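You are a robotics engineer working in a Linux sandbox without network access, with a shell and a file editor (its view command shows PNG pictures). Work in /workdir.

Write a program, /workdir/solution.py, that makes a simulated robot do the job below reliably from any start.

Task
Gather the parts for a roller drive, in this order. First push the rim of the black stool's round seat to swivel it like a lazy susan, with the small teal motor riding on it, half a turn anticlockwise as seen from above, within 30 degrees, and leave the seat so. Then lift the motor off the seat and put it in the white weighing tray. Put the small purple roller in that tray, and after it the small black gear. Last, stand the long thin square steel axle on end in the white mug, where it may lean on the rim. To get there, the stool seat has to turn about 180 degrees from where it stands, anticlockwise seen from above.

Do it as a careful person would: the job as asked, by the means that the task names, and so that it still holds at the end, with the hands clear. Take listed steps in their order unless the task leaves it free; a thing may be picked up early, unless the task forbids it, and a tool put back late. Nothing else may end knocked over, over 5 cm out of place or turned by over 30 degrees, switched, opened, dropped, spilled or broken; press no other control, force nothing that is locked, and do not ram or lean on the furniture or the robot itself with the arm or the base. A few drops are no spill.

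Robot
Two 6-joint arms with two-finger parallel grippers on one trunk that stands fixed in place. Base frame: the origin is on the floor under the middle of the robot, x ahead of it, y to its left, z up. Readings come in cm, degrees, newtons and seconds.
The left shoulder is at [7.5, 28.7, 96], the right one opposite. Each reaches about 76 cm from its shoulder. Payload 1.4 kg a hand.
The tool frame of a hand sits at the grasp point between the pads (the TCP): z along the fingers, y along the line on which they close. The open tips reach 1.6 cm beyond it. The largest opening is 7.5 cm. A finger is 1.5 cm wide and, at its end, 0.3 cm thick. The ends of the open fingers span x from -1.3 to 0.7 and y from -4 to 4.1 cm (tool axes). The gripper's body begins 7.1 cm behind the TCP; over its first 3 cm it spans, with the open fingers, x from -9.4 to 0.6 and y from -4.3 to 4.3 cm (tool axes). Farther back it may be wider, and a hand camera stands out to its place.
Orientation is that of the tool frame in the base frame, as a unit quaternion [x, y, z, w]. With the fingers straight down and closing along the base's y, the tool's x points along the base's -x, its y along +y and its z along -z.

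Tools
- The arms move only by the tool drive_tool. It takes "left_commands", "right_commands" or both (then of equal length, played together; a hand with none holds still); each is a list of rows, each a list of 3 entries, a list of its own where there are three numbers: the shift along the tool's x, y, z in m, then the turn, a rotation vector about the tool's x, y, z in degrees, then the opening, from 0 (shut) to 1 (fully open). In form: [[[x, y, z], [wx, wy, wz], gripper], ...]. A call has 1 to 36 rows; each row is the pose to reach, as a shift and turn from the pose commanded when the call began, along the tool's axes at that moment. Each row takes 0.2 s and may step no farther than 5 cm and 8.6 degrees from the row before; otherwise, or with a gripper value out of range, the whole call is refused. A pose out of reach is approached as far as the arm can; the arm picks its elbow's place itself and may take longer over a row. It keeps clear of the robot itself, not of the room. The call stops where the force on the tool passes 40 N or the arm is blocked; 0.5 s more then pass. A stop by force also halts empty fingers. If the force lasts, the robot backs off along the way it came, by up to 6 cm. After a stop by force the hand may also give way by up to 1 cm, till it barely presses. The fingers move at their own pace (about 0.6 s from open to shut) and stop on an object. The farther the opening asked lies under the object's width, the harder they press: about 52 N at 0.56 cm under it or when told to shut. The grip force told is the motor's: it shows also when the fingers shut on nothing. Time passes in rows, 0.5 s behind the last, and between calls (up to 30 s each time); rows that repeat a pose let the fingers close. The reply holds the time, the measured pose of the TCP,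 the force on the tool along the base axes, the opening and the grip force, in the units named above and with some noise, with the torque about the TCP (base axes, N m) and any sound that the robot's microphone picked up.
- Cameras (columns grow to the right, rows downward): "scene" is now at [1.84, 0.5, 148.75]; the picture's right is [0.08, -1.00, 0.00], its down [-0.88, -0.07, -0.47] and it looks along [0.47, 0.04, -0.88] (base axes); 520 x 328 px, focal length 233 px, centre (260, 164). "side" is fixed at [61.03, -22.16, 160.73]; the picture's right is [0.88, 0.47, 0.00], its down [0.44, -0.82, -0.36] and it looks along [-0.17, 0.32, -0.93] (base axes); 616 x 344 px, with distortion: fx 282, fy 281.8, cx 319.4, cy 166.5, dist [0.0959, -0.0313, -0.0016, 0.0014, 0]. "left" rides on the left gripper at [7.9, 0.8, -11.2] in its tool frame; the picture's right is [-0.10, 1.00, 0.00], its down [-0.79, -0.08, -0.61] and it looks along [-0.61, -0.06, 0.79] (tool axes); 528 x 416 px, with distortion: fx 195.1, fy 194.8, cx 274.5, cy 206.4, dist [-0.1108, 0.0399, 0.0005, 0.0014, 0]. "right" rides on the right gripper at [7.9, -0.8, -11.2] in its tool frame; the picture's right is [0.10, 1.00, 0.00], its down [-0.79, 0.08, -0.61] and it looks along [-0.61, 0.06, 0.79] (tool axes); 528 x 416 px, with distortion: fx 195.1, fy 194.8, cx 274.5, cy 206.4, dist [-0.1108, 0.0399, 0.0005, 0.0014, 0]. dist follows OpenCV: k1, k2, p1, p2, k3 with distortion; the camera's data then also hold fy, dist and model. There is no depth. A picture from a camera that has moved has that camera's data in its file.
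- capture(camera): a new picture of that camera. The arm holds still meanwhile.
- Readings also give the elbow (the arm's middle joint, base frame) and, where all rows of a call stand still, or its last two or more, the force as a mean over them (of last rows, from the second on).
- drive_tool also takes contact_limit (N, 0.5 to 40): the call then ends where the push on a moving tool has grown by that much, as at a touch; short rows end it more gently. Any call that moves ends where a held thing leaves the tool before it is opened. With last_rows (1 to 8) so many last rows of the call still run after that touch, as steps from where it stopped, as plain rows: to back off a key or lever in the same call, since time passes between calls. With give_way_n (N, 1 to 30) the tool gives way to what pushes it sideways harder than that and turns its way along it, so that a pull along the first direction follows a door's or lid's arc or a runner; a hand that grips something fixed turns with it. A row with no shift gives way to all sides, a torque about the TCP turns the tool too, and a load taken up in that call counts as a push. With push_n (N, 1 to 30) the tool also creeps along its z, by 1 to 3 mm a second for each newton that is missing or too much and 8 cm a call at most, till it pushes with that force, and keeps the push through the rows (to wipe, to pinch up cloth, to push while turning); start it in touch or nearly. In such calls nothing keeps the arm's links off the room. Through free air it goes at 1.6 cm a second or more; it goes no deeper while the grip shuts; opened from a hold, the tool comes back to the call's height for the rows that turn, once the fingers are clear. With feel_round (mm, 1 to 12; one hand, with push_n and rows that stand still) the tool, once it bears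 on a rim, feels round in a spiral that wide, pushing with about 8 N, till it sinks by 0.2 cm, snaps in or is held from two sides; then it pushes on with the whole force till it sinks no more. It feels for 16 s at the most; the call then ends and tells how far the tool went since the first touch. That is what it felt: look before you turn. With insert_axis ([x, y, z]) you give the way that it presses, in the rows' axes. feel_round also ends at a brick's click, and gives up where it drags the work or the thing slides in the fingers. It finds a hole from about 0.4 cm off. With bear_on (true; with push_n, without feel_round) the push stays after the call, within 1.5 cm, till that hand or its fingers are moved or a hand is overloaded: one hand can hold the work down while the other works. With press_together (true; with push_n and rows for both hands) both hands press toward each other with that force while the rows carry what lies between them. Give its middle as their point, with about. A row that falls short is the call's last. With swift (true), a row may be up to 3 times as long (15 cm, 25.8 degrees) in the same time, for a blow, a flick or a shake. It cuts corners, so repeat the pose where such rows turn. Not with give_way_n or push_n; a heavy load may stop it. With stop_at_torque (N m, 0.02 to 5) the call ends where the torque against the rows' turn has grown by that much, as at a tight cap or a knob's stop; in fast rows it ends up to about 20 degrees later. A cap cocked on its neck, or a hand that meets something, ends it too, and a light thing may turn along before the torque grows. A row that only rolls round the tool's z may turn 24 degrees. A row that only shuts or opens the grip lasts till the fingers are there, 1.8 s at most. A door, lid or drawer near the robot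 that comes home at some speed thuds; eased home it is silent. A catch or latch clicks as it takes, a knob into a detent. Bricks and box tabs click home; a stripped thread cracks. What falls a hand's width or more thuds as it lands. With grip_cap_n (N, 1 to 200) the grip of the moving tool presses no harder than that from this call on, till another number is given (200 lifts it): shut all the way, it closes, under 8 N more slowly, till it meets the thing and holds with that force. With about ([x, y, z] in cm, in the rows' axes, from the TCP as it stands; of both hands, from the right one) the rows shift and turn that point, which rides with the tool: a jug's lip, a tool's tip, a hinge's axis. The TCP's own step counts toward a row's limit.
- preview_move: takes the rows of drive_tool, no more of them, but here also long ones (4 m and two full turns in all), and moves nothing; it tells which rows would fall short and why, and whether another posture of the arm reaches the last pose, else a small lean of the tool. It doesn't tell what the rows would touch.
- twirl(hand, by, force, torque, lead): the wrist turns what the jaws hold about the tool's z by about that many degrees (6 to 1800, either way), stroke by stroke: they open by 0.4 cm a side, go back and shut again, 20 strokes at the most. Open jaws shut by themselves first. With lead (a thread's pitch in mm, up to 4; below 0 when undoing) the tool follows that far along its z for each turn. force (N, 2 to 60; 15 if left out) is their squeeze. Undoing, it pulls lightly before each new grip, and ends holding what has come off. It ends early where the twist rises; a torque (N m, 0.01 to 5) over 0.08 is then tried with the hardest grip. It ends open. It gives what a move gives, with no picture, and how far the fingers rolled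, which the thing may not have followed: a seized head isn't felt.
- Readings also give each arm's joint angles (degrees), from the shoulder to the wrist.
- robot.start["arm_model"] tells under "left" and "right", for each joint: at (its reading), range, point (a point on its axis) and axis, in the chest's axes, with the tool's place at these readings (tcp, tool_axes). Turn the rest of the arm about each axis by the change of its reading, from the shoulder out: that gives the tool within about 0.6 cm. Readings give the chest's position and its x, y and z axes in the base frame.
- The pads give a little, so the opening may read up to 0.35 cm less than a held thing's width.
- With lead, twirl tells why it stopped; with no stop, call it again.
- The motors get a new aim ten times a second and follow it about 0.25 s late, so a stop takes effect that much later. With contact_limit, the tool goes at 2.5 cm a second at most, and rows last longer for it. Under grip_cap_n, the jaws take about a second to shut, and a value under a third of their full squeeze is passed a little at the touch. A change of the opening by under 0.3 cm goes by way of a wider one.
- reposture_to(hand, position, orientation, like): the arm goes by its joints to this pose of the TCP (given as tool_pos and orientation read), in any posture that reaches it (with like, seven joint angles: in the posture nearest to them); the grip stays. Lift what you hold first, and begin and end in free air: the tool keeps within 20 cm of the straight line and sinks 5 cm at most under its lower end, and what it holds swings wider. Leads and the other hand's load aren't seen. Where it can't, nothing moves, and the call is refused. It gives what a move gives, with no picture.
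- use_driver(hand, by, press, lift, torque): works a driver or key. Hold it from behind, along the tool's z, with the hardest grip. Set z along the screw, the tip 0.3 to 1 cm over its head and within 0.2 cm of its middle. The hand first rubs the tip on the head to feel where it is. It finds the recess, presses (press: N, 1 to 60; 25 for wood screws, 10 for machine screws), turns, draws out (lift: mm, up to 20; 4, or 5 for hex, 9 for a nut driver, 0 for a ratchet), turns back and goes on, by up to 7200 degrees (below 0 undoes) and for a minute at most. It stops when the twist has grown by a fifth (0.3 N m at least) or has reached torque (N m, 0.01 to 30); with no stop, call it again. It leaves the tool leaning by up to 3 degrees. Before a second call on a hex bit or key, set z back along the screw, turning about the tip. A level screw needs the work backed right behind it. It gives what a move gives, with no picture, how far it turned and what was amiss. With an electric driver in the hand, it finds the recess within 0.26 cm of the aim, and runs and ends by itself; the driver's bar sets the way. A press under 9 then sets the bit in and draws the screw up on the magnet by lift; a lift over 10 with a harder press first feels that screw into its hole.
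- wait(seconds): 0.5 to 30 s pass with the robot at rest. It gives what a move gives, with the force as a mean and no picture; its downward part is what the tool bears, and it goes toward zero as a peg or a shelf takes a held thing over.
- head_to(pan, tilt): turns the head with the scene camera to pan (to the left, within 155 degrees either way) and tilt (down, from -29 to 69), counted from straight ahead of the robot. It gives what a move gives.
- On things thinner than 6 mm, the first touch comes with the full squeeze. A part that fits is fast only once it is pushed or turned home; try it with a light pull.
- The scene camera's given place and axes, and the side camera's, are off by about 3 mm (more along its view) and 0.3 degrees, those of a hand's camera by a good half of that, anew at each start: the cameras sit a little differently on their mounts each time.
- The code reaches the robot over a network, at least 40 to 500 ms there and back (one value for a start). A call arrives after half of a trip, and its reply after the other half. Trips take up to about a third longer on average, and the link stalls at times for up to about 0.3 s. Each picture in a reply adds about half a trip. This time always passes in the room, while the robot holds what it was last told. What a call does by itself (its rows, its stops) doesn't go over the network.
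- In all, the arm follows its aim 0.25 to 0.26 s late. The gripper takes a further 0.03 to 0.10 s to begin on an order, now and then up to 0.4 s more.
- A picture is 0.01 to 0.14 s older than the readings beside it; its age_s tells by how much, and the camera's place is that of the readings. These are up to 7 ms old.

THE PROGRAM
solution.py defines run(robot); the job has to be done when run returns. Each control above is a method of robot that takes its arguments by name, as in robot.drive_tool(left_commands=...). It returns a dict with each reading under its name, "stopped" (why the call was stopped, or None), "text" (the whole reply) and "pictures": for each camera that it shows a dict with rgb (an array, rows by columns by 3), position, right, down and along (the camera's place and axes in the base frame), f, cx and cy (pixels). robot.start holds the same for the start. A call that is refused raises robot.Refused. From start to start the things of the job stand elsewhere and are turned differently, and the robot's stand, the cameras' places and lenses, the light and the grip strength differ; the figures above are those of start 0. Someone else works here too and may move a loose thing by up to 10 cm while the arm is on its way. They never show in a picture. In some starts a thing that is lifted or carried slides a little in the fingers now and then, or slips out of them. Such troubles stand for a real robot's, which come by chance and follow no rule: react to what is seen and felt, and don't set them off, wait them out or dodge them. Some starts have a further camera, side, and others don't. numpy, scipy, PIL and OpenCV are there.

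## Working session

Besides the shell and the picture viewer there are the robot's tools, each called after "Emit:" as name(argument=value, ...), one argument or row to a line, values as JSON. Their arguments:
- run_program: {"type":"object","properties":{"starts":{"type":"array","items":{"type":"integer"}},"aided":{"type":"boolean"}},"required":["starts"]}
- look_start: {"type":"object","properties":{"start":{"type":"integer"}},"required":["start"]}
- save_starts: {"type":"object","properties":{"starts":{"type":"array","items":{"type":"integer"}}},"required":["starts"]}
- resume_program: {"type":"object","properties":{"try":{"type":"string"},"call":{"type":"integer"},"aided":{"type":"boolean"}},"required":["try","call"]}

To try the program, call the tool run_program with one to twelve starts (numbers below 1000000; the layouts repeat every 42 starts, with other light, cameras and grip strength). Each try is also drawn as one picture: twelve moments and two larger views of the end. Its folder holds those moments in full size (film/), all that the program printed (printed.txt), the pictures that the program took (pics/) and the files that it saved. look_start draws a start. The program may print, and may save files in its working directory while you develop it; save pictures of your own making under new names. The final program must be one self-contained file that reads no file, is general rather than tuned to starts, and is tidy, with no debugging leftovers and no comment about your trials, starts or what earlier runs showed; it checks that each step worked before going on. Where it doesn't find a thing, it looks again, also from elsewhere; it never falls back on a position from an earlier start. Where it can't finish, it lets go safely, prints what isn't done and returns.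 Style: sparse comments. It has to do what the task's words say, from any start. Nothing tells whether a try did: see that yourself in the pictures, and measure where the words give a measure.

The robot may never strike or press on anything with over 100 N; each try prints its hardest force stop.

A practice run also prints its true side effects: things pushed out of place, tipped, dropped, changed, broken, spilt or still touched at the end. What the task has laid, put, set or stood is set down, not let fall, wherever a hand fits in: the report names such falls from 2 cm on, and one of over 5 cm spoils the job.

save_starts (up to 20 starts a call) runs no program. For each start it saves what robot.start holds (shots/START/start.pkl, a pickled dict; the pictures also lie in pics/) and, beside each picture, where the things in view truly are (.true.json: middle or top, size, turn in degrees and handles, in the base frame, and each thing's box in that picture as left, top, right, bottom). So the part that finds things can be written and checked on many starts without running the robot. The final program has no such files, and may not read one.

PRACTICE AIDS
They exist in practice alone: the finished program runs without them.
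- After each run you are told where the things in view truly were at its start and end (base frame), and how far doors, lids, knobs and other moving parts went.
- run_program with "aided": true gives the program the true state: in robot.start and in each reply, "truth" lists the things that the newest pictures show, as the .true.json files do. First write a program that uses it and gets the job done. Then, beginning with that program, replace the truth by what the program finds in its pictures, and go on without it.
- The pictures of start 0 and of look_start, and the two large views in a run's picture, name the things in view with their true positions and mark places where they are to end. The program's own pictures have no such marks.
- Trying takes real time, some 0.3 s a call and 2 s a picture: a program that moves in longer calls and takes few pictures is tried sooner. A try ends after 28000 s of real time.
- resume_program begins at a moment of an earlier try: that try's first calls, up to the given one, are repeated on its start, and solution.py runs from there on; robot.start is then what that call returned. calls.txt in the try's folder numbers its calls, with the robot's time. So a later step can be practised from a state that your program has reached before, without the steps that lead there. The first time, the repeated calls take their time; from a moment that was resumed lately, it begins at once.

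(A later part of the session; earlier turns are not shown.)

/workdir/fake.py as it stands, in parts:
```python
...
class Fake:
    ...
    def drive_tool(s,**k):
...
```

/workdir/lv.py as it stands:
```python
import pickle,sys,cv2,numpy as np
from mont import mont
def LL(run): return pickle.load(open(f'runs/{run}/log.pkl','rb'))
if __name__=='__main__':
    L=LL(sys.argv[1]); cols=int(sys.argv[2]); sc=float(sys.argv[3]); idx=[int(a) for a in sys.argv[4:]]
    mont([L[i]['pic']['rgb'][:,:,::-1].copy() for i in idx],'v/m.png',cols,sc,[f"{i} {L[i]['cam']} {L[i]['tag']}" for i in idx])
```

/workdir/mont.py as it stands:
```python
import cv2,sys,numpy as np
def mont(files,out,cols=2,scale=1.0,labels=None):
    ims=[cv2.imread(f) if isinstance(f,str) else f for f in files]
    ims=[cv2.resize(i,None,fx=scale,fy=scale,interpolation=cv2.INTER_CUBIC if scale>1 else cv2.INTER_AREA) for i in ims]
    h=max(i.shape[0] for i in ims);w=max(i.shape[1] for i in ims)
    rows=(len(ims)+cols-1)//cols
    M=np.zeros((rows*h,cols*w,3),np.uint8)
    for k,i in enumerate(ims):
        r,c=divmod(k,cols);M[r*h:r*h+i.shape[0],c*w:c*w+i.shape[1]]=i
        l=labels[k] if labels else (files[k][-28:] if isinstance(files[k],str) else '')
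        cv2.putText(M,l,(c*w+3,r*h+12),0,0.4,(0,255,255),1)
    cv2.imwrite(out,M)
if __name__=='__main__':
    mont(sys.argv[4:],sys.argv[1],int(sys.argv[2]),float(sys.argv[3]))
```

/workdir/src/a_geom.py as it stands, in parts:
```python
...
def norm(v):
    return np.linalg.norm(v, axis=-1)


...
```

Emit:
run_program(
  starts=[1,2,5,10,13,20,23,25,34,35,37,39],
  aided=true,
)

```text
start 1: the program ran to its end; ended at 409 s after 230 calls; force stops 0; side effects: none; picture: runs/008_start1/film.png
truly, at the start (base frame, cm): stool seat middle [45.0, 5.0, 46.3], turned to -0.0 degrees (shut 0.0, open 360.0); spare motor middle [44.9, -6.2, 51.1], turned -102.0 degrees; weighing tray middle [77.6, 13.5, 76.2], turned -152.0 degrees; roller middle [51.9, 9.8, 75.0], turned -83.0 degrees; small spur gear middle [58.2, 14.3, 74.6], turned -24.0 degrees; square axle middle [67.1, -15.0, 74.3], turned 0.0 degrees; mug middle [61.1, 22.8, 78.7], turned 173.0 degrees; power strip switch middle [71.7, -26.4, 77.7], turned to -9.0 degrees (shut -9.0, open 9.0); lift stick middle [72.6, -11.3, 79.7], turned to -0.0 degrees (shut -24.0, open 24.0); rear clamp middle [63.2, -64.2, 89.0], turned to 0.0 degrees (shut -40.0, open 0.0); power strip middle [79.7, -23.1, 75.8], turned 23.0 degrees; hood flap middle [59.8, -60.2, 113.0], turned to 0.0 degrees (shut 0.0, open -75.0); lid middle [57.0, 40.0, 95.0], turned -90.0 degrees; omni wheel middle [51.3, -71.6, 77.5], turned to 0.0 degrees (shut 0.0, open 360.0); game controller middle [76.7, -7.8, 75.9], turned -170.0 degrees; omni wheel middle [74.4, -56.0, 77.5], turned to 0.0 degrees (shut 0.0, open 360.0)
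truly, at the end (base frame, cm): stool seat middle [45.0, 5.0, 46.3], turned to 174.4 degrees (shut 0.0, open 360.0); spare motor middle [77.2, 14.4, 75.9], turned 71.0 degrees; weighing tray middle [75.2, 14.2, 76.2], turned -164.0 degrees; roller middle [73.6, 10.4, 75.3], turned -114.0 degrees; small spur gear middle [71.1, 13.7, 74.9], turned -63.0 degrees; square axle middle [64.0, 20.9, 83.2], turned 24.0 degrees; mug middle [59.4, 20.4, 78.7], turned 173.0 degrees; lid middle [57.0, 40.0, 95.0], turned -90.0 degrees; hood flap middle [59.8, -60.2, 113.0], turned to 0.0 degrees (shut 0.0, open -75.0); water bottle middle [57.0, 40.0, 84.6], turned -90.0 degrees
truly, parts that move: stool seat turns from 0 (shut) to 360 (open) degrees: -0 at the start, -0 to 174.4 on the way, 174.4 at the end; power strip switch turns from -9 (shut) to 9 (open) degrees: -9 at the start, -9 to -9 on the way, -9 at the end; lift stick turns from -24 (shut) to 24 (open) degrees: -0 at the start, -0 to -0 on the way, -0 at the end; rear clamp turns from -40 (shut) to 0 (open) degrees: 0 at the start, 0 to 0 on the way, 0 at the end; hood flap turns from 0 (shut) to -75 (open) degrees: 0 at the start, 0 to 0 on the way, 0 at the end; omni wheel turns from 0 (shut) to 360 (open) degrees: 0 at the start, 0 to 0 on the way, 0 at the end; omni wheel turns from 0 (shut) to 360 (open) degrees: 0 at the start, 0 to 0 on the way, 0 at the end; omni wheel turns from 0 (shut) to 360 (open) degrees: 0 at the start, 0 to 0 on the way, 0 at the end

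start 2: the program ran to its end; ended at 408 s after 225 calls; force stops 0; side effects: none; picture: runs/008_start2/film.png
truly, at the start (base frame, cm): stool seat middle [50.0, 5.0, 46.3], turned to 0.0 degrees (shut 0.0, open 360.0); spare motor middle [59.4, -2.6, 51.1], turned 179.0 degrees; weighing tray middle [71.4, 9.2, 76.2], turned -94.0 degrees; roller middle [61.0, -5.8, 75.0], turned -8.0 degrees; small spur gear middle [55.9, 22.4, 74.6], turned -81.0 degrees; square axle middle [72.1, -15.0, 74.3], turned 0.0 degrees; mug middle [77.3, 21.4, 78.7], turned 0.0 degrees; lid middle [62.0, 40.0, 95.0], turned -90.0 degrees
truly, at the end (base frame, cm): stool seat middle [50.0, 5.0, 46.3], turned to 182.7 degrees (shut 0.0, open 360.0); spare motor middle [71.3, 6.7, 75.9], turned 93.0 degrees; weighing tray middle [71.0, 10.4, 76.2], turned -93.0 degrees; roller middle [70.2, 11.2, 75.3], turned 17.0 degrees; small spur gear middle [73.6, 13.3, 74.9], turned -40.0 degrees; square axle middle [73.0, 22.6, 83.0], turned 154.0 degrees; mug middle [77.3, 21.4, 78.7], turned 0.0 degrees; lid middle [62.0, 40.0, 95.0], turned -90.0 degrees
truly, parts that move: stool seat turns from 0 (shut) to 360 (open) degrees: 0 at the start, -0.2 to 182.8 on the way, 182.7 at the end; hood flap turns from 0 (shut) to -75 (open) degrees: 0 at the start, 0 to 0 on the way, 0 at the end; omni wheel turns from 0 (shut) to 360 (open) degrees: 0 at the start, 0 to 0 on the way, 0 at the end; tank valve turns from 0 (shut) to 10 (open) degrees: 0 at the start, 0 to 0 on the way, 0 at the end; rear clamp turns from -40 (shut) to 0 (open) degrees: 0 at the start, 0 to 0 on the way, 0 at the end; power strip switch turns from -9 (shut) to 9 (open) degrees: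 -9 at the start, -9 to -9 on the way, -9 at the end; lift stick turns from -24 (shut) to 24 (open) degrees: -0 at the start, -0.3 to 0.1 on the way, -0.3 at the end; claw button slides from 0 (shut) to 2 (open) mm: -0 at the start, -0 to -0 on the way, -0 at the end

start 5: the program ran to its end; ended at 432 s after 232 calls; force stops 0; side effects: none; picture: runs/008_start5/film.png
truly, at the start (base frame, cm): stool seat middle [50.0, 5.0, 46.3], turned to -0.0 degrees (shut 0.0, open 360.0); spare motor middle [57.0, 6.5, 51.1], turned 18.0 degrees; weighing tray middle [79.1, 19.4, 76.2], turned -110.0 degrees; roller middle [64.5, 7.9, 75.0], turned 173.0 degrees; small spur gear middle [56.4, 11.4, 74.6], turned -4.0 degrees; square axle middle [72.1, -15.0, 74.3], turned 0.0 degrees; mug middle [62.1, 21.1, 78.7], turned 177.0 degrees; lid middle [62.0, 40.0, 95.0], turned -90.0 degrees
truly, at the end (base frame, cm): stool seat middle [50.0, 5.0, 46.3], turned to 177.7 degrees (shut 0.0, open 360.0); spare motor middle [77.9, 22.6, 75.9], turned -128.0 degrees; weighing tray middle [76.4, 20.1, 76.2], turned -121.0 degrees; roller middle [76.0, 14.9, 75.3], turned -162.0 degrees; small spur gear middle [74.6, 18.1, 74.9], turned 24.0 degrees; square axle middle [61.7, 20.7, 83.2], turned -146.0 degrees; mug middle [61.8, 22.8, 78.7], turned -177.0 degrees; lid middle [62.0, 40.0, 95.0], turned -90.0 degrees; water bottle middle [62.0, 40.0, 84.6], turned -90.0 degrees
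truly, parts that move: stool seat turns from 0 (shut) to 360 (open) degrees: -0 at the start, -0.4 to 177.7 on the way, 177.7 at the end; omni wheel turns from 0 (shut) to 360 (open) degrees: 0 at the start, 0 to 0 on the way, 0 at the end; rear clamp turns from -40 (shut) to 0 (open) degrees: 0 at the start, 0 to 0 on the way, 0 at the end; tank valve turns from 0 (shut) to 10 (open) degrees: 0 at the start, 0 to 0 on the way, 0 at the end; hood flap turns from 0 (shut) to -75 (open) degrees: 0 at the start, 0 to 0 on the way, 0 at the end; omni wheel turns from 0 (shut) to 360 (open) degrees: 0 at the start, 0 to 0 on the way, 0 at the end; lift stick turns from -24 (shut) to 24 (open) degrees: -0 at the start, -0 to -0 on the way, 0 at the end; claw button slides from 0 (shut) to 2 (open) mm: -0 at the start, -0 to -0 on the way, -0 at the end

start 10: the program ran to its end; ended at 446 s after 215 calls; force stops 0; side effects: none; picture: runs/008_start10/film.png
truly, at the start (base frame, cm): stool seat middle [45.0, 5.0, 46.3], turned to 0.0 degrees (shut 0.0, open 360.0); spare motor middle [56.0, 7.7, 51.1], turned 69.0 degrees; weighing tray middle [66.9, 7.2, 76.2], turned -170.0 degrees; roller middle [51.6, -10.7, 75.0], turned -83.0 degrees; small spur gear middle [51.3, 16.3, 74.6], turned 25.0 degrees; square axle middle [67.1, -15.0, 74.3], turned 0.0 degrees; mug middle [68.8, 21.7, 78.7], turned 15.0 degrees; lid middle [57.0, 40.0, 95.0], turned -90.0 degrees; water bottle middle [57.0, 40.0, 84.6], turned -90.0 degrees
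truly, at the end (base frame, cm): stool seat middle [45.0, 5.0, 46.3], turned to 181.1 degrees (shut 0.0, open 360.0); spare motor middle [63.9, 9.7, 75.9], turned -119.0 degrees; weighing tray middle [66.5, 9.1, 76.2], turned -175.0 degrees; roller middle [71.3, 6.4, 75.3], turned -54.0 degrees; small spur gear middle [70.2, 10.6, 74.9], turned 0.0 degrees; square axle middle [64.3, 21.6, 83.1], turned 168.0 degrees; mug middle [68.8, 21.7, 78.7], turned 15.0 degrees; lid middle [57.0, 40.0, 95.0], turned -90.0 degrees; hood flap middle [59.8, -60.2, 113.0], turned to 0.0 degrees (shut 0.0, open -75.0); water bottle middle [57.0, 40.0, 84.6], turned -90.0 degrees
truly, parts that move: stool seat turns from 0 (shut) to 360 (open) degrees: 0 at the start, 0 to 181.1 on the way, 181.1 at the end; hood flap turns from 0 (shut) to -75 (open) degrees: 0 at the start, 0 to 0 on the way, 0 at the end; omni wheel turns from 0 (shut) to 360 (open) degrees: 0 at the start, 0 to 0 on the way, 0 at the end; rear clamp turns from -40 (shut) to 0 (open) degrees: 0 at the start, 0 to 0 on the way, 0 at the end; omni wheel turns from 0 (shut) to 360 (open) degrees: 0 at the start, 0 to 0 on the way, 0 at the end; tank valve turns from 0 (shut) to 10 (open) degrees: 0 at the start, 0 to 0 on the way, 0 at the end; air vent button slides from 0 (shut) to 2 (open) mm: -0 at the start, -0 to -0 on the way, -0 at the end; omni wheel turns from 0 (shut) to 360 (open) degrees: 0 at the start, 0 to 0 on the way, 0 at the end

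start 13: the program ran to its end; ended at 779 s after 364 calls; force stops 16, the hardest at 40 N; side effects: gear is still touched; stock motor was dragged, not carried; picture: runs/008_start13/film.png
truly, at the start (base frame, cm): stool seat middle [45.0, 5.0, 46.3], turned to -0.0 degrees (shut 0.0, open 360.0); spare motor middle [44.7, 2.1, 51.1], turned 12.0 degrees; weighing tray middle [76.6, 7.0, 76.2], turned -174.0 degrees; roller middle [55.3, 14.3, 75.0], turned 116.0 degrees; small spur gear middle [53.1, 23.8, 74.6], turned 122.0 degrees; square axle middle [67.1, -15.0, 74.3], turned 0.0 degrees; mug middle [79.8, 28.0, 78.7], turned 91.0 degrees; power strip switch middle [71.7, -26.4, 77.7], turned to -9.0 degrees (shut -9.0, open 9.0); lid middle [57.0, 40.0, 95.0], turned -90.0 degrees; lift stick middle [72.6, -11.3, 79.7], turned to -0.0 degrees (shut -24.0, open 24.0); water bottle middle [57.0, 40.0, 84.6], turned -90.0 degrees; rear clamp middle [63.2, -64.2, 89.0], turned to 0.0 degrees (shut -40.0, open 0.0); claw button middle [74.9, -9.1, 78.4], slid to -0.0 (shut 0.0, open 0.2); power strip middle [79.7, -23.1, 75.8], turned 23.0 degrees; controller power button middle [77.1, -9.8, 78.4], slid to -0.0 (shut 0.0, open 0.2); game controller middle [76.7, -7.8, 75.9], turned -170.0 degrees
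truly, at the end (base frame, cm): stool seat middle [45.0, 5.0, 46.3], turned to 178.0 degrees (shut 0.0, open 360.0); spare motor middle [45.3, 7.7, 51.1], turned -174.0 degrees; weighing tray middle [74.6, 7.6, 76.2], turned 178.0 degrees; roller middle [73.9, 6.1, 75.3], turned 106.0 degrees; small spur gear middle [23.2, 44.9, 105.2], turned 116.0 degrees; square axle middle [67.1, -15.0, 74.3], turned 0.0 degrees; mug middle [79.8, 28.0, 78.7], turned 91.0 degrees; lid middle [57.0, 40.0, 95.0], turned -90.0 degrees; hood flap middle [59.8, -60.2, 113.0], turned to 0.0 degrees (shut 0.0, open -75.0); water bottle middle [57.0, 40.0, 84.6], turned -90.0 degrees
truly, parts that move: stool seat turns from 0 (shut) to 360 (open) degrees: -0 at the start, -0 to 178 on the way, 178 at the end; power strip switch turns from -9 (shut) to 9 (open) degrees: -9 at the start, -9 to -9 on the way, -9 at the end; lift stick turns from -24 (shut) to 24 (open) degrees: -0 at the start, -0 to -0 on the way, -0 at the end; rear clamp turns from -40 (shut) to 0 (open) degrees: 0 at the start, 0 to 0 on the way, 0 at the end; claw button slides from 0 (shut) to 2 (open) mm: -0 at the start, -0 to -0 on the way, -0 at the end; controller power button slides from 0 (shut) to 2 (open) mm: -0 at the start, -0 to -0 on the way, -0 at the end; hood flap turns from 0 (shut) to -75 (open) degrees: 0 at the start, 0 to 0 on the way, 0 at the end; omni wheel turns from 0 (shut) to 360 (open) degrees: 0 at the start, 0 to 0 on the way, 0 at the end

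start 20: the program ran to its end; ended at 442 s after 258 calls; force stops 0; side effects: none; picture: runs/008_start20/film.png
truly, at the start (base frame, cm): stool seat middle [50.0, -5.0, 46.3], turned to -0.0 degrees (shut 0.0, open 360.0); spare motor middle [51.5, 6.0, 51.1], turned 143.0 degrees; weighing tray middle [73.5, 0.0, 76.2], turned 34.0 degrees; roller middle [65.0, -20.0, 75.0], turned -4.0 degrees; small spur gear middle [57.6, 12.4, 74.6], turned -151.0 degrees; square axle middle [72.1, -25.0, 74.3], turned 0.0 degrees; mug middle [71.8, 15.0, 78.7], turned 0.0 degrees; lid middle [62.0, 30.0, 95.0], turned -90.0 degrees
truly, at the end (base frame, cm): stool seat middle [50.0, -5.0, 46.3], turned to 180.5 degrees (shut 0.0, open 360.0); spare motor middle [70.8, -1.5, 75.9], turned -57.0 degrees; weighing tray middle [71.7, 0.6, 76.2], turned 39.0 degrees; roller middle [67.6, 1.2, 75.6], turned 52.0 degrees; small spur gear middle [73.5, 4.4, 74.9], turned 177.0 degrees; square axle middle [72.8, 15.2, 83.0], turned 5.0 degrees; mug middle [71.8, 15.0, 78.7], turned 0.0 degrees; lid middle [62.0, 30.0, 95.0], turned -90.0 degrees
truly, parts that move: stool seat turns from 0 (shut) to 360 (open) degrees: -0 at the start, -0 to 180.5 on the way, 180.5 at the end; hood flap turns from 0 (shut) to -75 (open) degrees: 0 at the start, 0 to 0 on the way, 0 at the end; surface cleaner trigger turns from 0 (shut) to 20 (open) degrees: -0 at the start, -0 to -0 on the way, -0 at the end; lift stick turns from -24 (shut) to 24 (open) degrees: -0 at the start, -0 to -0 on the way, 0 at the end; claw button slides from 0 (shut) to 2 (open) mm: -0 at the start, -0 to -0 on the way, -0 at the end; controller power button slides from 0 (shut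) to 2 (open) mm: -0 at the start, -0 to -0 on the way, -0 at the end; conveyor button slides from 0 (shut) to 2 (open) mm: -0 at the start, -0 to -0 on the way, -0 at the end; drive stick turns from -24 (shut) to 24 (open) degrees: 0 at the start, 0 to 0 on the way, 0 at the end

start 23: the program ran to its end; ended at 598 s after 307 calls; force stops 2, the hardest at 40 N; side effects: tray weigh was pushed out of place; picture: runs/008_start23/film.png
truly, at the start (base frame, cm): stool seat middle [50.0, -5.0, 46.3], turned to -0.0 degrees (shut 0.0, open 360.0); spare motor middle [54.2, -15.1, 51.1], turned 72.0 degrees; weighing tray middle [75.2, 0.5, 76.2], turned -19.0 degrees; roller middle [56.7, -8.9, 75.0], turned 165.0 degrees; small spur gear middle [58.3, 14.2, 74.6], turned 86.0 degrees; square axle middle [72.1, -25.0, 74.3], turned 0.0 degrees; mug middle [71.8, 15.0, 78.7], turned 0.0 degrees; lid middle [62.0, 30.0, 95.0], turned -90.0 degrees
truly, at the end (base frame, cm): stool seat middle [50.0, -5.0, 46.3], turned to 172.1 degrees (shut 0.0, open 360.0); spare motor middle [66.4, 6.3, 75.9], turned -92.0 degrees; weighing tray middle [65.0, 5.8, 76.2], turned -16.0 degrees; roller middle [62.0, 4.5, 75.3], turned -152.0 degrees; small spur gear middle [61.7, 8.3, 76.2], turned 44.0 degrees; square axle middle [67.2, 15.1, 83.0], turned 178.0 degrees; mug middle [71.8, 15.0, 78.7], turned 0.0 degrees; lid middle [62.0, 30.0, 95.0], turned -90.0 degrees
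truly, parts that move: stool seat turns from 0 (shut) to 360 (open) degrees: -0 at the start, -0 to 172.2 on the way, 172.1 at the end; hood flap turns from 0 (shut) to -75 (open) degrees: 0 at the start, 0 to 0 on the way, 0 at the end; surface cleaner trigger turns from 0 (shut) to 20 (open) degrees: -0 at the start, -0 to -0 on the way, -0 at the end; omni wheel turns from 0 (shut) to 360 (open) degrees: 0 at the start, 0 to 0 on the way, 0 at the end; rear clamp turns from -40 (shut) to 0 (open) degrees: 0 at the start, 0 to 0 on the way, 0 at the end; lift stick turns from -24 (shut) to 24 (open) degrees: -0 at the start, -0 to -0 on the way, 0 at the end; power strip switch turns from -9 (shut) to 9 (open) degrees: -9 at the start, -9 to -9 on the way, -9 at the end; drive stick turns from -24 (shut) to 24 (open) degrees: 0 at the start, 0 to 0.1 on the way, 0.1 at the end

start 25: the program ran to its end; ended at 402 s after 227 calls; force stops 0; side effects: none; picture: runs/008_start25/film.png
truly, at the start (base frame, cm): stool seat middle [45.0, 0.0, 46.3], turned to -0.0 degrees (shut 0.0, open 360.0); spare motor middle [43.2, 8.3, 51.1], turned -34.0 degrees; weighing tray middle [67.9, 1.6, 76.2], turned -176.0 degrees; roller middle [55.4, 0.1, 75.0], turned 32.0 degrees; small spur gear middle [52.2, 12.6, 74.6], turned 12.0 degrees; square axle middle [67.1, -20.0, 74.3], turned 0.0 degrees; mug middle [78.5, 15.5, 78.7], turned 6.0 degrees; lid middle [57.0, 35.0, 95.0], turned -90.0 degrees; water bottle middle [57.0, 35.0, 84.6], turned -90.0 degrees
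truly, at the end (base frame, cm): stool seat middle [45.0, 0.0, 46.3], turned to 171.8 degrees (shut 0.0, open 360.0); spare motor middle [68.7, 1.8, 75.9], turned 150.0 degrees; weighing tray middle [66.4, 1.7, 76.2], turned -176.0 degrees; roller middle [63.7, -1.3, 75.3], turned 46.0 degrees; small spur gear middle [64.8, 2.9, 74.9], turned -43.0 degrees; square axle middle [76.9, 15.4, 84.8], turned 166.0 degrees; mug middle [78.5, 15.5, 78.7], turned 6.0 degrees; lid middle [57.0, 35.0, 95.0], turned -90.0 degrees; hood flap middle [59.8, -65.2, 113.0], turned to 0.0 degrees (shut 0.0, open -75.0); water bottle middle [57.0, 35.0, 84.6], turned -90.0 degrees
truly, parts that move: stool seat turns from 0 (shut) to 360 (open) degrees: -0 at the start, -0 to 171.8 on the way, 171.8 at the end; hood flap turns from 0 (shut) to -75 (open) degrees: 0 at the start, 0 to 0 on the way, 0 at the end; lift stick turns from -24 (shut) to 24 (open) degrees: -0 at the start, -0 to -0 on the way, -0 at the end; power strip switch turns from -9 (shut) to 9 (open) degrees: -9 at the start, -9 to -9 on the way, -9 at the end; drive stick turns from -24 (shut) to 24 (open) degrees: 0 at the start, 0 to 0 on the way, 0 at the end; claw button slides from 0 (shut) to 2 (open) mm: -0 at the start, -0 to -0 on the way, -0 at the end; controller power button slides from 0 (shut) to 2 (open) mm: -0 at the start, -0 to -0 on the way, -0 at the end; conveyor button slides from 0 (shut) to 2 (open) mm: -0 at the start, -0 to -0 on the way, -0 at the end

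start 34: the program ran to its end; ended at 419 s after 221 calls; force stops 0; side effects: none; picture: runs/008_start34/film.png
truly, at the start (base frame, cm): stool seat middle [38.9, -31.8, 46.3], turned to -0.0 degrees (shut 0.0, open 360.0); spare motor middle [37.4, -33.7, 51.1], turned -50.0 degrees; weighing tray middle [71.3, -45.7, 76.2], turned 77.0 degrees; roller middle [48.0, -39.7, 75.0], turned -159.0 degrees; small spur gear middle [52.5, -35.1, 74.6], turned 163.0 degrees; square axle middle [40.4, -61.6, 74.3], turned -45.0 degrees; mug middle [60.4, -28.3, 78.7], turned 145.0 degrees
truly, at the end (base frame, cm): stool seat middle [38.9, -31.8, 46.3], turned to 178.4 degrees (shut 0.0, open 360.0); spare motor middle [71.2, -47.7, 75.9], turned 76.0 degrees; weighing tray middle [70.9, -44.0, 76.2], turned 73.0 degrees; roller middle [74.5, -40.9, 75.6], turned -132.0 degrees; small spur gear middle [71.2, -42.0, 74.9], turned -167.0 degrees; square axle middle [63.2, -26.8, 83.0], turned -116.0 degrees; mug middle [60.4, -28.3, 78.7], turned 145.0 degrees; lift stick middle [48.9, -60.9, 79.7], turned to -0.1 degrees (shut -24.0, open 24.0); power strip switch middle [35.5, -72.9, 77.7], turned to -9.0 degrees (shut -9.0, open 9.0); claw button middle [52.0, -61.6, 78.4], slid to -0.0 (shut 0.0, open 0.2); controller power button middle [52.6, -63.8, 78.4], slid to -0.0 (shut 0.0, open 0.2); game controller middle [54.1, -62.4, 75.9], turned 134.0 degrees
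truly, parts that move: stool seat turns from 0 (shut) to 360 (open) degrees: -0 at the start, -2.9 to 178.6 on the way, 178.4 at the end; lift stick turns from -24 (shut) to 24 (open) degrees: -0 at the start, -0.1 to -0 on the way, -0.1 at the end; power strip switch turns from -9 (shut) to 9 (open) degrees: -9 at the start, -9 to -9 on the way, -9 at the end; claw button slides from 0 (shut) to 2 (open) mm: -0 at the start, -0 to -0 on the way, -0 at the end; controller power button slides from 0 (shut) to 2 (open) mm: -0 at the start, -0 to -0 on the way, -0 at the end; conveyor button slides from 0 (shut) to 2 (open) mm: -0 at the start, -0 to -0 on the way, -0 at the end; drive stick turns from -24 (shut) to 24 (open) degrees: 0 at the start, 0 to 0 on the way, 0 at the end; surface cleaner trigger turns from 0 (shut) to 20 (open) degrees: -0 at the start, -0 to -0 on the way, -0 at the end

start 35: the program ran to its end; ended at 409 s after 218 calls; force stops 0; side effects: none; picture: runs/008_start35/film.png
truly, at the start (base frame, cm): stool seat middle [45.0, 5.0, 46.3], turned to -0.0 degrees (shut 0.0, open 360.0); spare motor middle [45.0, 4.5, 51.1], turned 22.0 degrees; weighing tray middle [79.9, 14.6, 76.2], turned -79.0 degrees; roller middle [54.8, -11.3, 75.0], turned -161.0 degrees; small spur gear middle [55.9, 10.8, 74.6], turned 77.0 degrees; square axle middle [67.1, -15.0, 74.3], turned 0.0 degrees; mug middle [61.9, 21.0, 78.7], turned 146.0 degrees; lid middle [57.0, 40.0, 95.0], turned -90.0 degrees; water bottle middle [57.0, 40.0, 84.6], turned -90.0 degrees
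truly, at the end (base frame, cm): stool seat middle [45.0, 5.0, 46.3], turned to 188.0 degrees (shut 0.0, open 360.0); spare motor middle [79.5, 14.9, 75.9], turned -81.0 degrees; weighing tray middle [79.6, 15.0, 76.2], turned -79.0 degrees; roller middle [77.4, 10.9, 75.6], turned -123.0 degrees; small spur gear middle [78.4, 18.8, 75.7], turned 70.0 degrees; square axle middle [60.9, 20.5, 83.0], turned 165.0 degrees; mug middle [62.2, 21.1, 78.7], turned 151.0 degrees; lid middle [57.0, 40.0, 95.0], turned -90.0 degrees; water bottle middle [57.0, 40.0, 84.6], turned -90.0 degrees
truly, parts that move: stool seat turns from 0 (shut) to 360 (open) degrees: -0 at the start, -0.2 to 188 on the way, 188 at the end; hood flap turns from 0 (shut) to -75 (open) degrees: 0 at the start, 0 to 0 on the way, 0 at the end; omni wheel turns from 0 (shut) to 360 (open) degrees: 0 at the start, 0 to 0 on the way, 0 at the end; rear clamp turns from -40 (shut) to 0 (open) degrees: 0 at the start, 0 to 0 on the way, 0 at the end; omni wheel turns from 0 (shut) to 360 (open) degrees: 0 at the start, 0 to 0 on the way, 0 at the end; tank valve turns from 0 (shut) to 10 (open) degrees: 0 at the start, 0 to 0 on the way, 0 at the end; air vent button slides from 0 (shut) to 2 (open) mm: -0 at the start, -0 to -0 on the way, -0 at the end; omni wheel turns from 0 (shut) to 360 (open) degrees: 0 at the start, 0 to 0 on the way, 0 at the end

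start 37: the program ran to its end; ended at 445 s after 223 calls; force stops 0; side effects: none; picture: runs/008_start37/film.png
truly, at the start (base frame, cm): stool seat middle [50.0, 5.0, 46.3], turned to -0.0 degrees (shut 0.0, open 360.0); spare motor middle [54.3, 14.8, 51.1], turned -152.0 degrees; weighing tray middle [77.7, 16.4, 76.2], turned 92.0 degrees; roller middle [56.9, 2.4, 75.0], turned 158.0 degrees; small spur gear middle [62.7, 8.4, 74.6], turned 118.0 degrees; square axle middle [72.1, -15.0, 74.3], turned 0.0 degrees; mug middle [60.9, 22.0, 78.7], turned -167.0 degrees; power strip switch middle [76.7, -26.4, 77.7], turned to -9.0 degrees (shut -9.0, open 9.0); lid middle [62.0, 40.0, 95.0], turned -90.0 degrees; lift stick middle [77.6, -11.3, 79.7], turned to -0.0 degrees (shut -24.0, open 24.0); rear clamp middle [68.2, -64.2, 89.0], turned to 0.0 degrees (shut -40.0, open 0.0)
truly, at the end (base frame, cm): stool seat middle [50.0, 5.0, 46.3], turned to 177.8 degrees (shut 0.0, open 360.0); spare motor middle [77.8, 13.8, 75.9], turned 90.0 degrees; weighing tray middle [77.2, 16.4, 76.2], turned 94.0 degrees; roller middle [76.0, 17.8, 75.3], turned -127.0 degrees; small spur gear middle [78.9, 20.1, 74.9], turned 118.0 degrees; square axle middle [64.5, 20.4, 83.0], turned -57.0 degrees; mug middle [60.9, 22.5, 78.7], turned -174.0 degrees; lid middle [62.0, 40.0, 95.0], turned -90.0 degrees; hood flap middle [64.8, -60.2, 113.0], turned to 0.0 degrees (shut 0.0, open -75.0)
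truly, parts that move: stool seat turns from 0 (shut) to 360 (open) degrees: -0 at the start, -0.2 to 177.8 on the way, 177.8 at the end; power strip switch turns from -9 (shut) to 9 (open) degrees: -9 at the start, -9 to -9 on the way, -9 at the end; lift stick turns from -24 (shut) to 24 (open) degrees: -0 at the start, -0 to -0 on the way, -0 at the end; rear clamp turns from -40 (shut) to 0 (open) degrees: 0 at the start, 0 to 0 on the way, 0 at the end; hood flap turns from 0 (shut) to -75 (open) degrees: 0 at the start, 0 to 0 on the way, 0 at the end; claw button slides from 0 (shut) to 2 (open) mm: -0 at the start, -0 to -0 on the way, -0 at the end; controller power button slides from 0 (shut) to 2 (open) mm: -0 at the start, -0 to -0 on the way, -0 at the end; conveyor button slides from 0 (shut) to 2 (open) mm: -0 at the start, -0 to -0 on the way, -0 at the end

start 39: the program ran to its end; ended at 447 s after 218 calls; force stops 0; side effects: none; picture: runs/008_start39/film.png
truly, at the start (base frame, cm): stool seat middle [46.0, -24.7, 46.3], turned to 0.0 degrees (shut 0.0, open 360.0); spare motor middle [54.6, -26.4, 51.1], turned 152.0 degrees; weighing tray middle [77.6, -34.8, 76.2], turned 122.0 degrees; roller middle [56.8, -37.0, 75.0], turned -176.0 degrees; small spur gear middle [53.3, -27.2, 74.6], turned 168.0 degrees; square axle middle [47.4, -54.5, 74.3], turned -45.0 degrees; mug middle [68.2, -19.7, 78.7], turned 44.0 degrees; lift stick middle [54.0, -55.8, 79.7], turned to -0.0 degrees (shut -24.0, open 24.0); power strip switch middle [42.6, -65.8, 77.7], turned to -9.0 degrees (shut -9.0, open 9.0)
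truly, at the end (base frame, cm): stool seat middle [46.0, -24.7, 46.3], turned to 172.8 degrees (shut 0.0, open 360.0); spare motor middle [80.4, -37.2, 75.9], turned -75.0 degrees; weighing tray middle [77.9, -35.0, 76.2], turned 124.0 degrees; roller middle [75.6, -35.8, 75.3], turned 101.0 degrees; small spur gear middle [78.4, -32.6, 74.9], turned -117.0 degrees; square axle middle [64.1, -20.8, 83.0], turned 4.0 degrees; mug middle [68.2, -19.7, 78.7], turned 44.0 degrees; hood flap middle [10.4, -81.3, 113.0], turned to 0.0 degrees (shut 0.0, open -75.0); power strip switch middle [42.6, -65.8, 77.7], turned to -9.0 degrees (shut -9.0, open 9.0); lift stick middle [54.1, -55.6, 79.7], turned to -0.4 degrees (shut -24.0, open 24.0); rear clamp middle [9.9, -86.5, 89.0], turned to 0.0 degrees (shut -40.0, open 0.0); claw button middle [57.3, -55.7, 78.4], slid to -0.0 (shut 0.0, open 0.2)
truly, parts that move: stool seat turns from 0 (shut) to 360 (open) degrees: 0 at the start, -0.1 to 172.8 on the way, 172.8 at the end; lift stick turns from -24 (shut) to 24 (open) degrees: -0 at the start, -0.4 to -0 on the way, -0.4 at the end; power strip switch turns from -9 (shut) to 9 (open) degrees: -9 at the start, -9 to -9 on the way, -9 at the end; rear clamp turns from -40 (shut) to 0 (open) degrees: 0 at the start, 0 to 0 on the way, 0 at the end; hood flap turns from 0 (shut) to -75 (open) degrees: 0 at the start, 0 to 0 on the way, 0 at the end; claw button slides from 0 (shut) to 2 (open) mm: -0 at the start, -0 to -0 on the way, -0 at the end; conveyor button slides from 0 (shut) to 2 (open) mm: -0 at the start, -0 to -0 on the way, -0 at the end; drive stick turns from -24 (shut) to 24 (open) degrees: 0 at the start, 0 to 0 on the way, 0 at the end
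```

```bash
cd /workdir; grep -H -E "MOVED|Setback|STOP|relay" runs/008_*/out.txt | grep -v start13 | cut -c10-200; echo; grep -v lower runs/008_start13/out.txt | sed -n '10,24p' | cut -c1-200;  grep -E "Setback|STOP" runs/008_start13/out.txt | cut -c1-100 | sed 's/STOP [0-9]*//' | sort | uniq -c; tail -5 runs/008_start13/out.txt | cut -c1-200; grep -A22 "pick motor" runs/008_start23/out.txt | grep -v "lower " | head -24 | cut -c1-160
```

```text
start1/out.txt:MOVED mug [-1.49 -2.3   0.  ] 3.0
start1/out.txt:MOVED tray [-1.6  0.3  0. ] -7.0
start1/out.txt:MOVED motor [-1.1 -0.1  0. ] -6.0
start1/out.txt:MOVED roller [-2.1  0.4  0. ] -7.0
start10/out.txt:MOVED tray [-0.6  0.9  0. ] -2.0
start10/out.txt:MOVED motor [-0.7  1.1  0. ] -3.0
start20/out.txt:MOVED roller [-3.9  1.9  0. ] -1.0
start20/out.txt:Setback: moved
start20/out.txt:MOVED tray [-1.1  0.   0. ] -1.0
start20/out.txt:Setback: the axle slipped out of the right hand
start20/out.txt:  STOP 185 stopped in row 2 (right hand): the held thing left the tool; the commanded pose is now the measured one
start20/out.txt:Setback: stopped in row 2 (right hand): the held thing left the tool; the commanded pose is now the measured one
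start23/out.txt:  STOP 23 stopped in row 15 (left hand): the force on the tool passed its limit at 40 N (the readings are from after the stop); the commanded pose is now the measured one
start23/out.txt:  STOP 85 stopped in row 8 (left hand): the force on the tool passed its limit at 40 N (the readings are from after the stop); the commanded pose is now the measured one
start23/out.txt:Setback: stopped in row 8 (left hand): the force on the tool passed its limit at 40 N (the readings are from after the stop); the commanded pose is now the measured one
start23/out.txt:MOVED tray [-2.1  0.7  0. ] 0.0
start23/out.txt:Setback: moved
start23/out.txt:MOVED tray [-1.8  1.6  0. ] 3.0
start23/out.txt:MOVED tray [-2.4  1.   0. ] -1.0
start23/out.txt:MOVED motor [-0.9  0.5  0. ] 7.0
start23/out.txt:MOVED gear [0.9 7.4 0. ] -9.0
start23/out.txt:Setback: moved
start23/out.txt:MOVED tray [-3.9  2.   0. ] 1.0
start23/out.txt:MOVED motor [-3.8  2.   0. ] 1.0
start23/out.txt:MOVED roller [-3.9  1.9  0. ] 1.0
start23/out.txt:Setback: the axle slipped out of the right hand
start23/out.txt:  STOP 234 stopped in row 1 (right hand): the held thing left the tool; the commanded pose is now the measured one
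start23/out.txt:Setback: stopped in row 1 (right hand): the held thing left the tool; the commanded pose is now the measured one
start25/out.txt:MOVED roller [-0.9 -0.6  0. ] 1.0
start34/out.txt:MOVED roller [-0.2  1.9  0.3] 34.0
start39/out.txt:Setback: the axle slipped out of the right hand
start39/out.txt:  STOP 169 stopped in row 1 (right hand): the held thing left the tool; the commanded pose is now the measured one
start39/out.txt:Setback: stopped in row 1 (right hand): the held thing left the tool; the commanded pose is now the measured one
start5/out.txt:MOVED tray [-1.2  0.4  0. ] -6.0
start5/out.txt:MOVED mug [0.65 1.66 0.  ] -343.0
start5/out.txt:MOVED motor [-1.   0.1  0. ] -5.0
start5/out.txt:MOVED tray [-1.4  0.1  0. ] -5.0
start5/out.txt:MOVED motor [-1.1 -0.1  0. ] -5.0
start5/out.txt:MOVED roller [-1.7  0.1  0. ] -4.0

  right tw 0 200.0..252.5 touch 16.6 end 16.3 z 47.2 droop [-0.09 -0.41 -0.34] F [-8.1, -3.2, 12.1] [-1.7, -0.2, 0.8] rot [-1.81  2.65 -0.45]
found motor [45.4, 7.9, 51.1] 0 t 89.7 call 40
stroke 48 turned 44
found motor [45.4, 7.9, 51.1] 0 t 89.7 call 41
pick motor left cost 3.1 z [ 0.36 -0.5  -0.78] y [0.93 0.15 0.34]
  STOP 51 stopped in row 5 (left hand): the force on the tool passed its limit at 40 N (the readings are from after the stop); the commanded pose is now the measured one
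Setback: stopped in row 5 (left hand): the force on the tool passed its limit at 40 N (the readings are from after the stop); the commanded pose is now the measured one
found motor [45.4, 7.9, 51.1] 0 t 127.5 call 56
pick motor left cost 3.1 z [ 0.36 -0.5  -0.78] y [0.93 0.15 0.34]
  STOP 62 stopped in row 5 (left hand): the force on the tool passed its limit at 40 N (the readings are from after the stop); the commanded pose is now the measured one
Setback: stopped in row 5 (left hand): the force on the tool passed its limit at 40 N (the readings are from after the stop); the commanded pose is now the measured one
found motor [45.4, 7.9, 51.1] 0 t 152.8 call 67
pick motor left cost 3.1 z [ 0.36 -0.5  -0.78] y [0.93 0.15 0.34]
  STOP 74 stopped in row 2 (left hand): the force on the tool passed its limit at 40 N (the readings are from after the stop); the commanded pose is now the measured one
Setback: stopped in row 2 (left hand): the force on the tool passed its limit at 40 N (the readings are from after the stop); the commanded pose is now the measured one
      1    stopped in row 1 (left hand): the force on the tool passed its limit at 40 N (the reading
      1    stopped in row 2 (left hand): the force on the tool passed its limit at 40 N (the reading
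      2    stopped in row 2 (left hand): the force on the tool passed its limit at 40 N (the readings
      1    stopped in row 3 (left hand): the force on the tool passed its limit at 40 N (the reading
      7    stopped in row 4 (left hand): the force on the tool passed its limit at 40 N (the reading
      1    stopped in row 5 (left hand): the force on the tool passed its limit at 40 N (the reading
      2    stopped in row 5 (left hand): the force on the tool passed its limit at 40 N (the readings
      1    stopped in row 6 (left hand): the arm was blocked; the commanded pose is now the measured
      1    stopped in row 6 (left hand): the force on the tool passed its limit at 40 N (the readings
      2 Setback: moved
      1 Setback: stopped in row 1 (left hand): the force on the tool passed its limit at 40 N (the readings 
      3 Setback: stopped in row 2 (left hand): the force on the tool passed its limit at 40 N (the readings 
      1 Setback: stopped in row 3 (left hand): the force on the tool passed its limit at 40 N (the readings 
      7 Setback: stopped in row 4 (left hand): the force on the tool passed its limit at 40 N (the readings 
      3 Setback: stopped in row 5 (left hand): the force on the tool passed its limit at 40 N (the readings 
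      1 Setback: stopped in row 6 (left hand): the arm was blocked; the commanded pose is now the measured o
      1 Setback: stopped in row 6 (left hand): the force on the tool passed its limit at 40 N (the readings 
      8 Setback: the fingers missed the axle
handover [  53.    2.   89.  180.  -58. -105.    2.   13.] 2.9949553300714093
  around axle w 5.55 obj [67.1, -15.0, 74.3] tilt 0 in tool [ 22.86  -7.92 -11.21] call 355
  both hold w 0.0 obj [67.1, -15.0, 74.3] tilt 0 in tool [ 22.76  -7.95 -11.33] call 357
Setback: the fingers missed the axle
cpu 45.871297563
pick motor left cost 0.0 z [ 0.45 -0.22 -0.87] y [0.44 0.9  0.  ]
  gripped motor w 3.8 obj [47.6, 6.1, 51.1] tilt 0 in tool [-0.14  0.78  0.95] call 72
  lifted motor w 3.77 obj [45.4, 7.6, 55.7] tilt 5 in tool [-0.07  0.91  1.09] call 76
tray plan motor cost 21.6 [-1.98 -1.24  0.61 27.37  0.69 -6.41 -4.37  2.32 -1.37  2.57] q [-24.  86.  28.   3.   0.  -6.]
tray plan motor cost 20.0 [-1.95 -1.34  0.59 27.49 -0.82 -6.44 -4.02  2.56 -0.94  2.54] q [-24.  87.  26.   4.  -1.  -6.]
  STOP 85 stopped in row 8 (left hand): the force on the tool passed its limit at 40 N (the readings are from after the stop); the commanded pose is now the mea
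Setback: stopped in row 8 (left hand): the force on the tool passed its limit at 40 N (the readings are from after the stop); the commanded pose is now the meas
tray plan motor cost 21.6 [-1.98 -1.24  0.61 27.37  0.69 -6.41 -4.37  2.32 -1.37  2.57] q [-24.  86.  28.   3.   0.  -6.]
MOVED tray [-2.1  0.7  0. ] 0.0
found tray [73.1, 1.2, 76.2] 0 t 214.2 call 91
Setback: moved
tray plan motor cost 12.4 [-1.56  1.29  0.24 32.83 11.57 -4.99 -3.14 -2.68  0.03 -2.44] q [-25.  84.  30.   9.  14.  -7.]
tray plan motor cost 12.2 [-1.58  1.33  0.37 33.8  11.9  -8.47 -3.23 -2.69  0.06 -2.38] q [-25.  85.  26.  12.  14. -10.]
lowered to [-0.13 -0.33  0.3 ]
  down motor w 3.77 obj [71.1, 3.7, 77.1] tilt 24 in tool [0.87 0.95 0.45] call 106
  released motor w 4.58 obj [71.1, 3.8, 75.9] tilt 0 in tool [5.87 1.03 6.33] call 110
MOVED tray [-1.8  1.6  0. ] 3.0
found motor [71.1, 3.8, 75.9] 0 t 254.3 call 114
found roller [56.7, -8.9, 75.0] 0 t 254.3 call 115
pick roller left cost 0.1 z [ 0.48 -0.35 -0.81] y [0.6 0.8 0. ]
  gripped roller w 2.35 obj [57.6, -8.7, 75.0] tilt 1 in tool [0.59 0.85 1.54] call 128
```

```bash
cd /workdir && grep -v -E "lower |Setback" runs/008_start13/out.txt | sed -n '34,62p' | cut -c1-130; python3 - <<'E'
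from lv import *
L=LL('008_start13')
for i,l in enumerate(L[:8]): print(i,l['cam'],l['tag'],l['r']['left_joint angles'],l['r']['left_contact_force'])
for s in (1,2,5,10,13,20,23,25,34,35,37,39):
    L=LL(f'008_start{s}')
    print(s,[(l['tag'][6:9],l['cam'][0],round(l['r'][l['cam']+'_joint angles'][3]),round(np.linalg.norm(l['r'][l['cam']+'_contact_force']))) for l in L if l['tag'].startswith('close')][:7])
E
```

```text
found motor [45.4, 7.9, 51.1] 0 t 300.1 call 129
pick motor left cost 3.0 z [ 0.37 -0.51 -0.78] y [0.93 0.16 0.33]
  STOP 135 stopped in row 5 (left hand): the force on the tool passed its limit at 40 N (the readings are from after the stop); th
found roller [55.3, 14.3, 75.0] 0 t 327.4 call 140
pick roller left cost 0.0 z [ 0.44 -0.24 -0.87] y [ 0.48  0.88 -0.  ]
MOVED roller [6.  4.7 0. ] 13.0
found roller [61.3, 19.0, 75.0] 0 t 339.6 call 144
found roller [61.3, 19.0, 75.0] 0 t 339.6 call 145
pick roller left cost 0.0 z [ 0.49  0.07 -0.87] y [-0.14  0.99  0.  ]
  gripped roller w 2.37 obj [61.3, 19.2, 75.0] tilt 0 in tool [0.59 0.45 1.39] call 157
  lifted roller w 2.37 obj [58.4, 19.7, 78.7] tilt 4 in tool [0.69 0.72 1.64] call 161
tray plan roller cost 10.2 [ 3.08 -1.36  2.15 32.85 14.42 -9.54  2.37  2.15] q [-22.  83.  31.   9.  17. -12.]
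tray plan roller cost 9.7 [  3.3   -1.57   2.07  34.01  18.25 -12.48   2.41   2.02] q [-22.  85.  26.  13.  22. -15.]
  STOP 165 stopped in row 4 (left hand): the force on the tool passed its limit at 40 N (the readings are from after the stop); th
tray plan roller cost 10.2 [ 3.08 -1.36  2.15 32.85 14.42 -9.54  2.37  2.15] q [-22.  83.  31.   9.  17. -12.]
MOVED tray [-2.6  0.5  0. ] -5.0
found tray [74.0, 7.5, 76.2] 0 t 388.5 call 170
tray plan roller cost 3.0 [  1.72   2.01   1.09  35.75   3.02 -11.17   0.69  -1.78] q [-20.  85.  27.  14.   3. -11.]
tray plan roller cost 2.7 [  1.39   2.05   0.72  34.79   1.47 -14.26   0.67  -1.79] q [-20.  86.  27.  12.   1. -14.]
lowered to [-0.09  0.04  1.54]
  down roller w 2.34 obj [72.7, 6.4, 75.6] tilt 28 in tool [1.79 1.35 1.57] call 187
  released roller w 3.15 obj [73.1, 6.4, 75.3] tilt 0 in tool [7.12 2.66 8.11] call 191
found roller [73.1, 6.4, 75.3] 0 t 433.8 call 195
found gear [53.1, 23.8, 74.6] 0 t 433.8 call 196
pick gear left cost 0.0 z [ 0.29  0.41 -0.87] y [-0.81  0.58 -0.  ]
  gripped gear w 3.84 obj [53.7, 23.4, 74.6] tilt 0 in tool [0.34 0.4  1.58] call 207
  lifted gear w 3.84 obj [51.4, 22.6, 78.8] tilt 3 in tool [0.14 0.54 1.93] call 211
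tray plan gear cost 5.4 [  3.47  -0.43   1.83  44.9    3.56 -15.43] q [-19.  79.  31.  25.   4. -15.]
tray plan gear cost 4.7 [  3.33  -0.77   1.6   45.05   9.56 -15.27] q [-20.  81.  28.  26.  11. -17.]
0 scene survey [-44.9, -9.3, 0.0, 94.4, 80.3, 90.1, 0.0] [1.3, -0.1, -0.3]
1 scene find motor [-44.9, -9.4, 0.0, 94.4, 80.3, 90.1, 0.0] [0.8, 0.6, -0.6]
2 scene find motor [-44.9, -9.4, 0.0, 94.5, 80.3, 90.1, -0.1] [1.1, 1.9, 1.9]
3 scene find motor [-45.0, -9.5, 0.0, 94.6, 80.3, 90.0, -0.1] [1.7, 0.5, 0.3]
4 scene find motor [-45.0, -9.5, 0.0, 94.6, 80.3, 90.0, -0.1] [0.8, 0.2, 0.8]
5 scene find motor [-45.0, -9.5, 0.0, 94.6, 80.3, 90.0, -0.1] [0.8, 0.2, 0.8]
6 left close motor [24.8, 74.4, 0.0, 113.1, -42.3, 72.7, -56.0] [-1.2, -0.1, 5.8]
7 scene find motor [-45.1, -10.0, 0.0, 96.0, 79.3, 89.6, -0.7] [0.4, 1.6, 2.4]
1 [('mot', 'l', 120, 3), ('tra', 'l', 72, 12), ('rol', 'l', 77, 2), ('tra', 'l', 60, 7), ('gea', 'l', 55, 1), ('tra', 'l', 27, 6), ('axl', 'r', 47, 2)]
2 [('mot', 'l', 107, 4), ('tra', 'l', 62, 10), ('rol', 'l', 58, 8), ('tra', 'l', 45, 12), ('gea', 'l', 95, 2), ('tra', 'l', 66, 7), ('axl', 'r', 52, 9)]
5 [('mot', 'l', 98, 2), ('tra', 'l', 74, 5), ('rol', 'l', 54, 13), ('tra', 'l', 76, 8), ('gea', 'l', 86, 2), ('tra', 'l', 54, 5), ('axl', 'r', 53, 3)]
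10 [('mot', 'l', 117, 1), ('tra', 'l', 22, 3), ('rol', 'l', 54, 8), ('tra', 'l', 75, 12), ('gea', 'l', 103, 2), ('tra', 'l', 68, 6), ('axl', 'r', 48, 11)]
13 [('mot', 'l', 113, 6), ('mot', 'l', 113, 1), ('mot', 'l', 113, 6), ('mot', 'l', 113, 3), ('mot', 'l', 113, 4), ('mot', 'l', 113, 4), ('mot', 'l', 113, 3)]
20 [('mot', 'r', 111, 5), ('tra', 'r', 62, 9), ('rol', 'r', 60, 1), ('rol', 'r', 69, 6), ('tra', 'r', 49, 16), ('gea', 'l', 70, 11), ('tra', 'l', 71, 8)]
23 [('mot', 'l', 98, 4), ('tra', 'l', 60, 4), ('tra', 'l', 59, 8), ('tra', 'l', 54, 9), ('rol', 'l', 56, 2), ('tra', 'l', 28, 4), ('gea', 'l', 94, 6)]
25 [('mot', 'r', 115, 3), ('tra', 'r', 72, 13), ('rol', 'l', 70, 9), ('tra', 'l', 53, 2), ('gea', 'l', 90, 4), ('tra', 'l', 22, 3), ('axl', 'r', 46, 16)]
34 [('mot', 'r', 135, 4), ('tra', 'r', 60, 13), ('rol', 'r', 118, 3), ('tra', 'r', 72, 8), ('gea', 'r', 99, 3), ('tra', 'r', 34, 9), ('axl', 'r', 94, 8)]
35 [('mot', 'l', 112, 6), ('tra', 'l', 76, 6), ('rol', 'l', 57, 5), ('tra', 'l', 71, 4), ('gea', 'l', 84, 5), ('tra', 'l', 71, 7), ('axl', 'r', 46, 4)]
37 [('mot', 'l', 84, 7), ('tra', 'l', 71, 3), ('rol', 'l', 68, 10), ('tra', 'l', 44, 9), ('gea', 'l', 53, 1), ('tra', 'l', 78, 3), ('axl', 'r', 54, 10)]
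39 [('mot', 'r', 129, 5), ('tra', 'r', 75, 12), ('rol', 'r', 81, 10), ('tra', 'r', 50, 11), ('gea', 'r', 65, 7), ('tra', 'r', 65, 2), ('axl', 'r', 88, 4)]
```

```bash
cd /workdir && sed -n '42,56p' runs/008_start13/calls.txt | tr '\n' ';' | cut -c1-700; cat runs/008_start13/printed.txt | head -5 | cut -c1-300; cat > solution.py <<'E'
import pickle,numpy as np
def run(robot):
    out=open('out.txt','w'); L=[]
    def show(r): print(r['left_tool_pos'],r['left_contact_force'],r['left_moment'],r['left_joint angles'],(r.get('stopped') or '')[:30],file=out)
    show(robot.start)
    for k in range(8):
        r=robot.drive_tool(left_commands=[[[0,0,0.002*(i+1)],[0,0,0],7/7.5] for i in range(3)]); show(r)
        if k in(0,4,7) or r['stopped']:
            for c in('left','side'): L.append(dict(cam=c,tag=str(k),pic=robot.capture(camera=c)['pictures'][c]))
        if r['stopped']: break
    pickle.dump(L,open('log.pkl','wb'))
E
```

```text
42 96.9 s drive_tool;43 99.7 s drive_tool;44 105.8 s drive_tool;45 107.6 s drive_tool;46 107.8 s capture;47 109.6 s drive_tool;48 111.0 s drive_tool;49 112.4 s drive_tool;50 113.8 s drive_tool;51 115.5 s drive_tool;52 117.9 s drive_tool;53 123.9 s drive_tool;54 126.5 s drive_tool;55 127.5 s reposture_to;56 127.8 s capture;
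```

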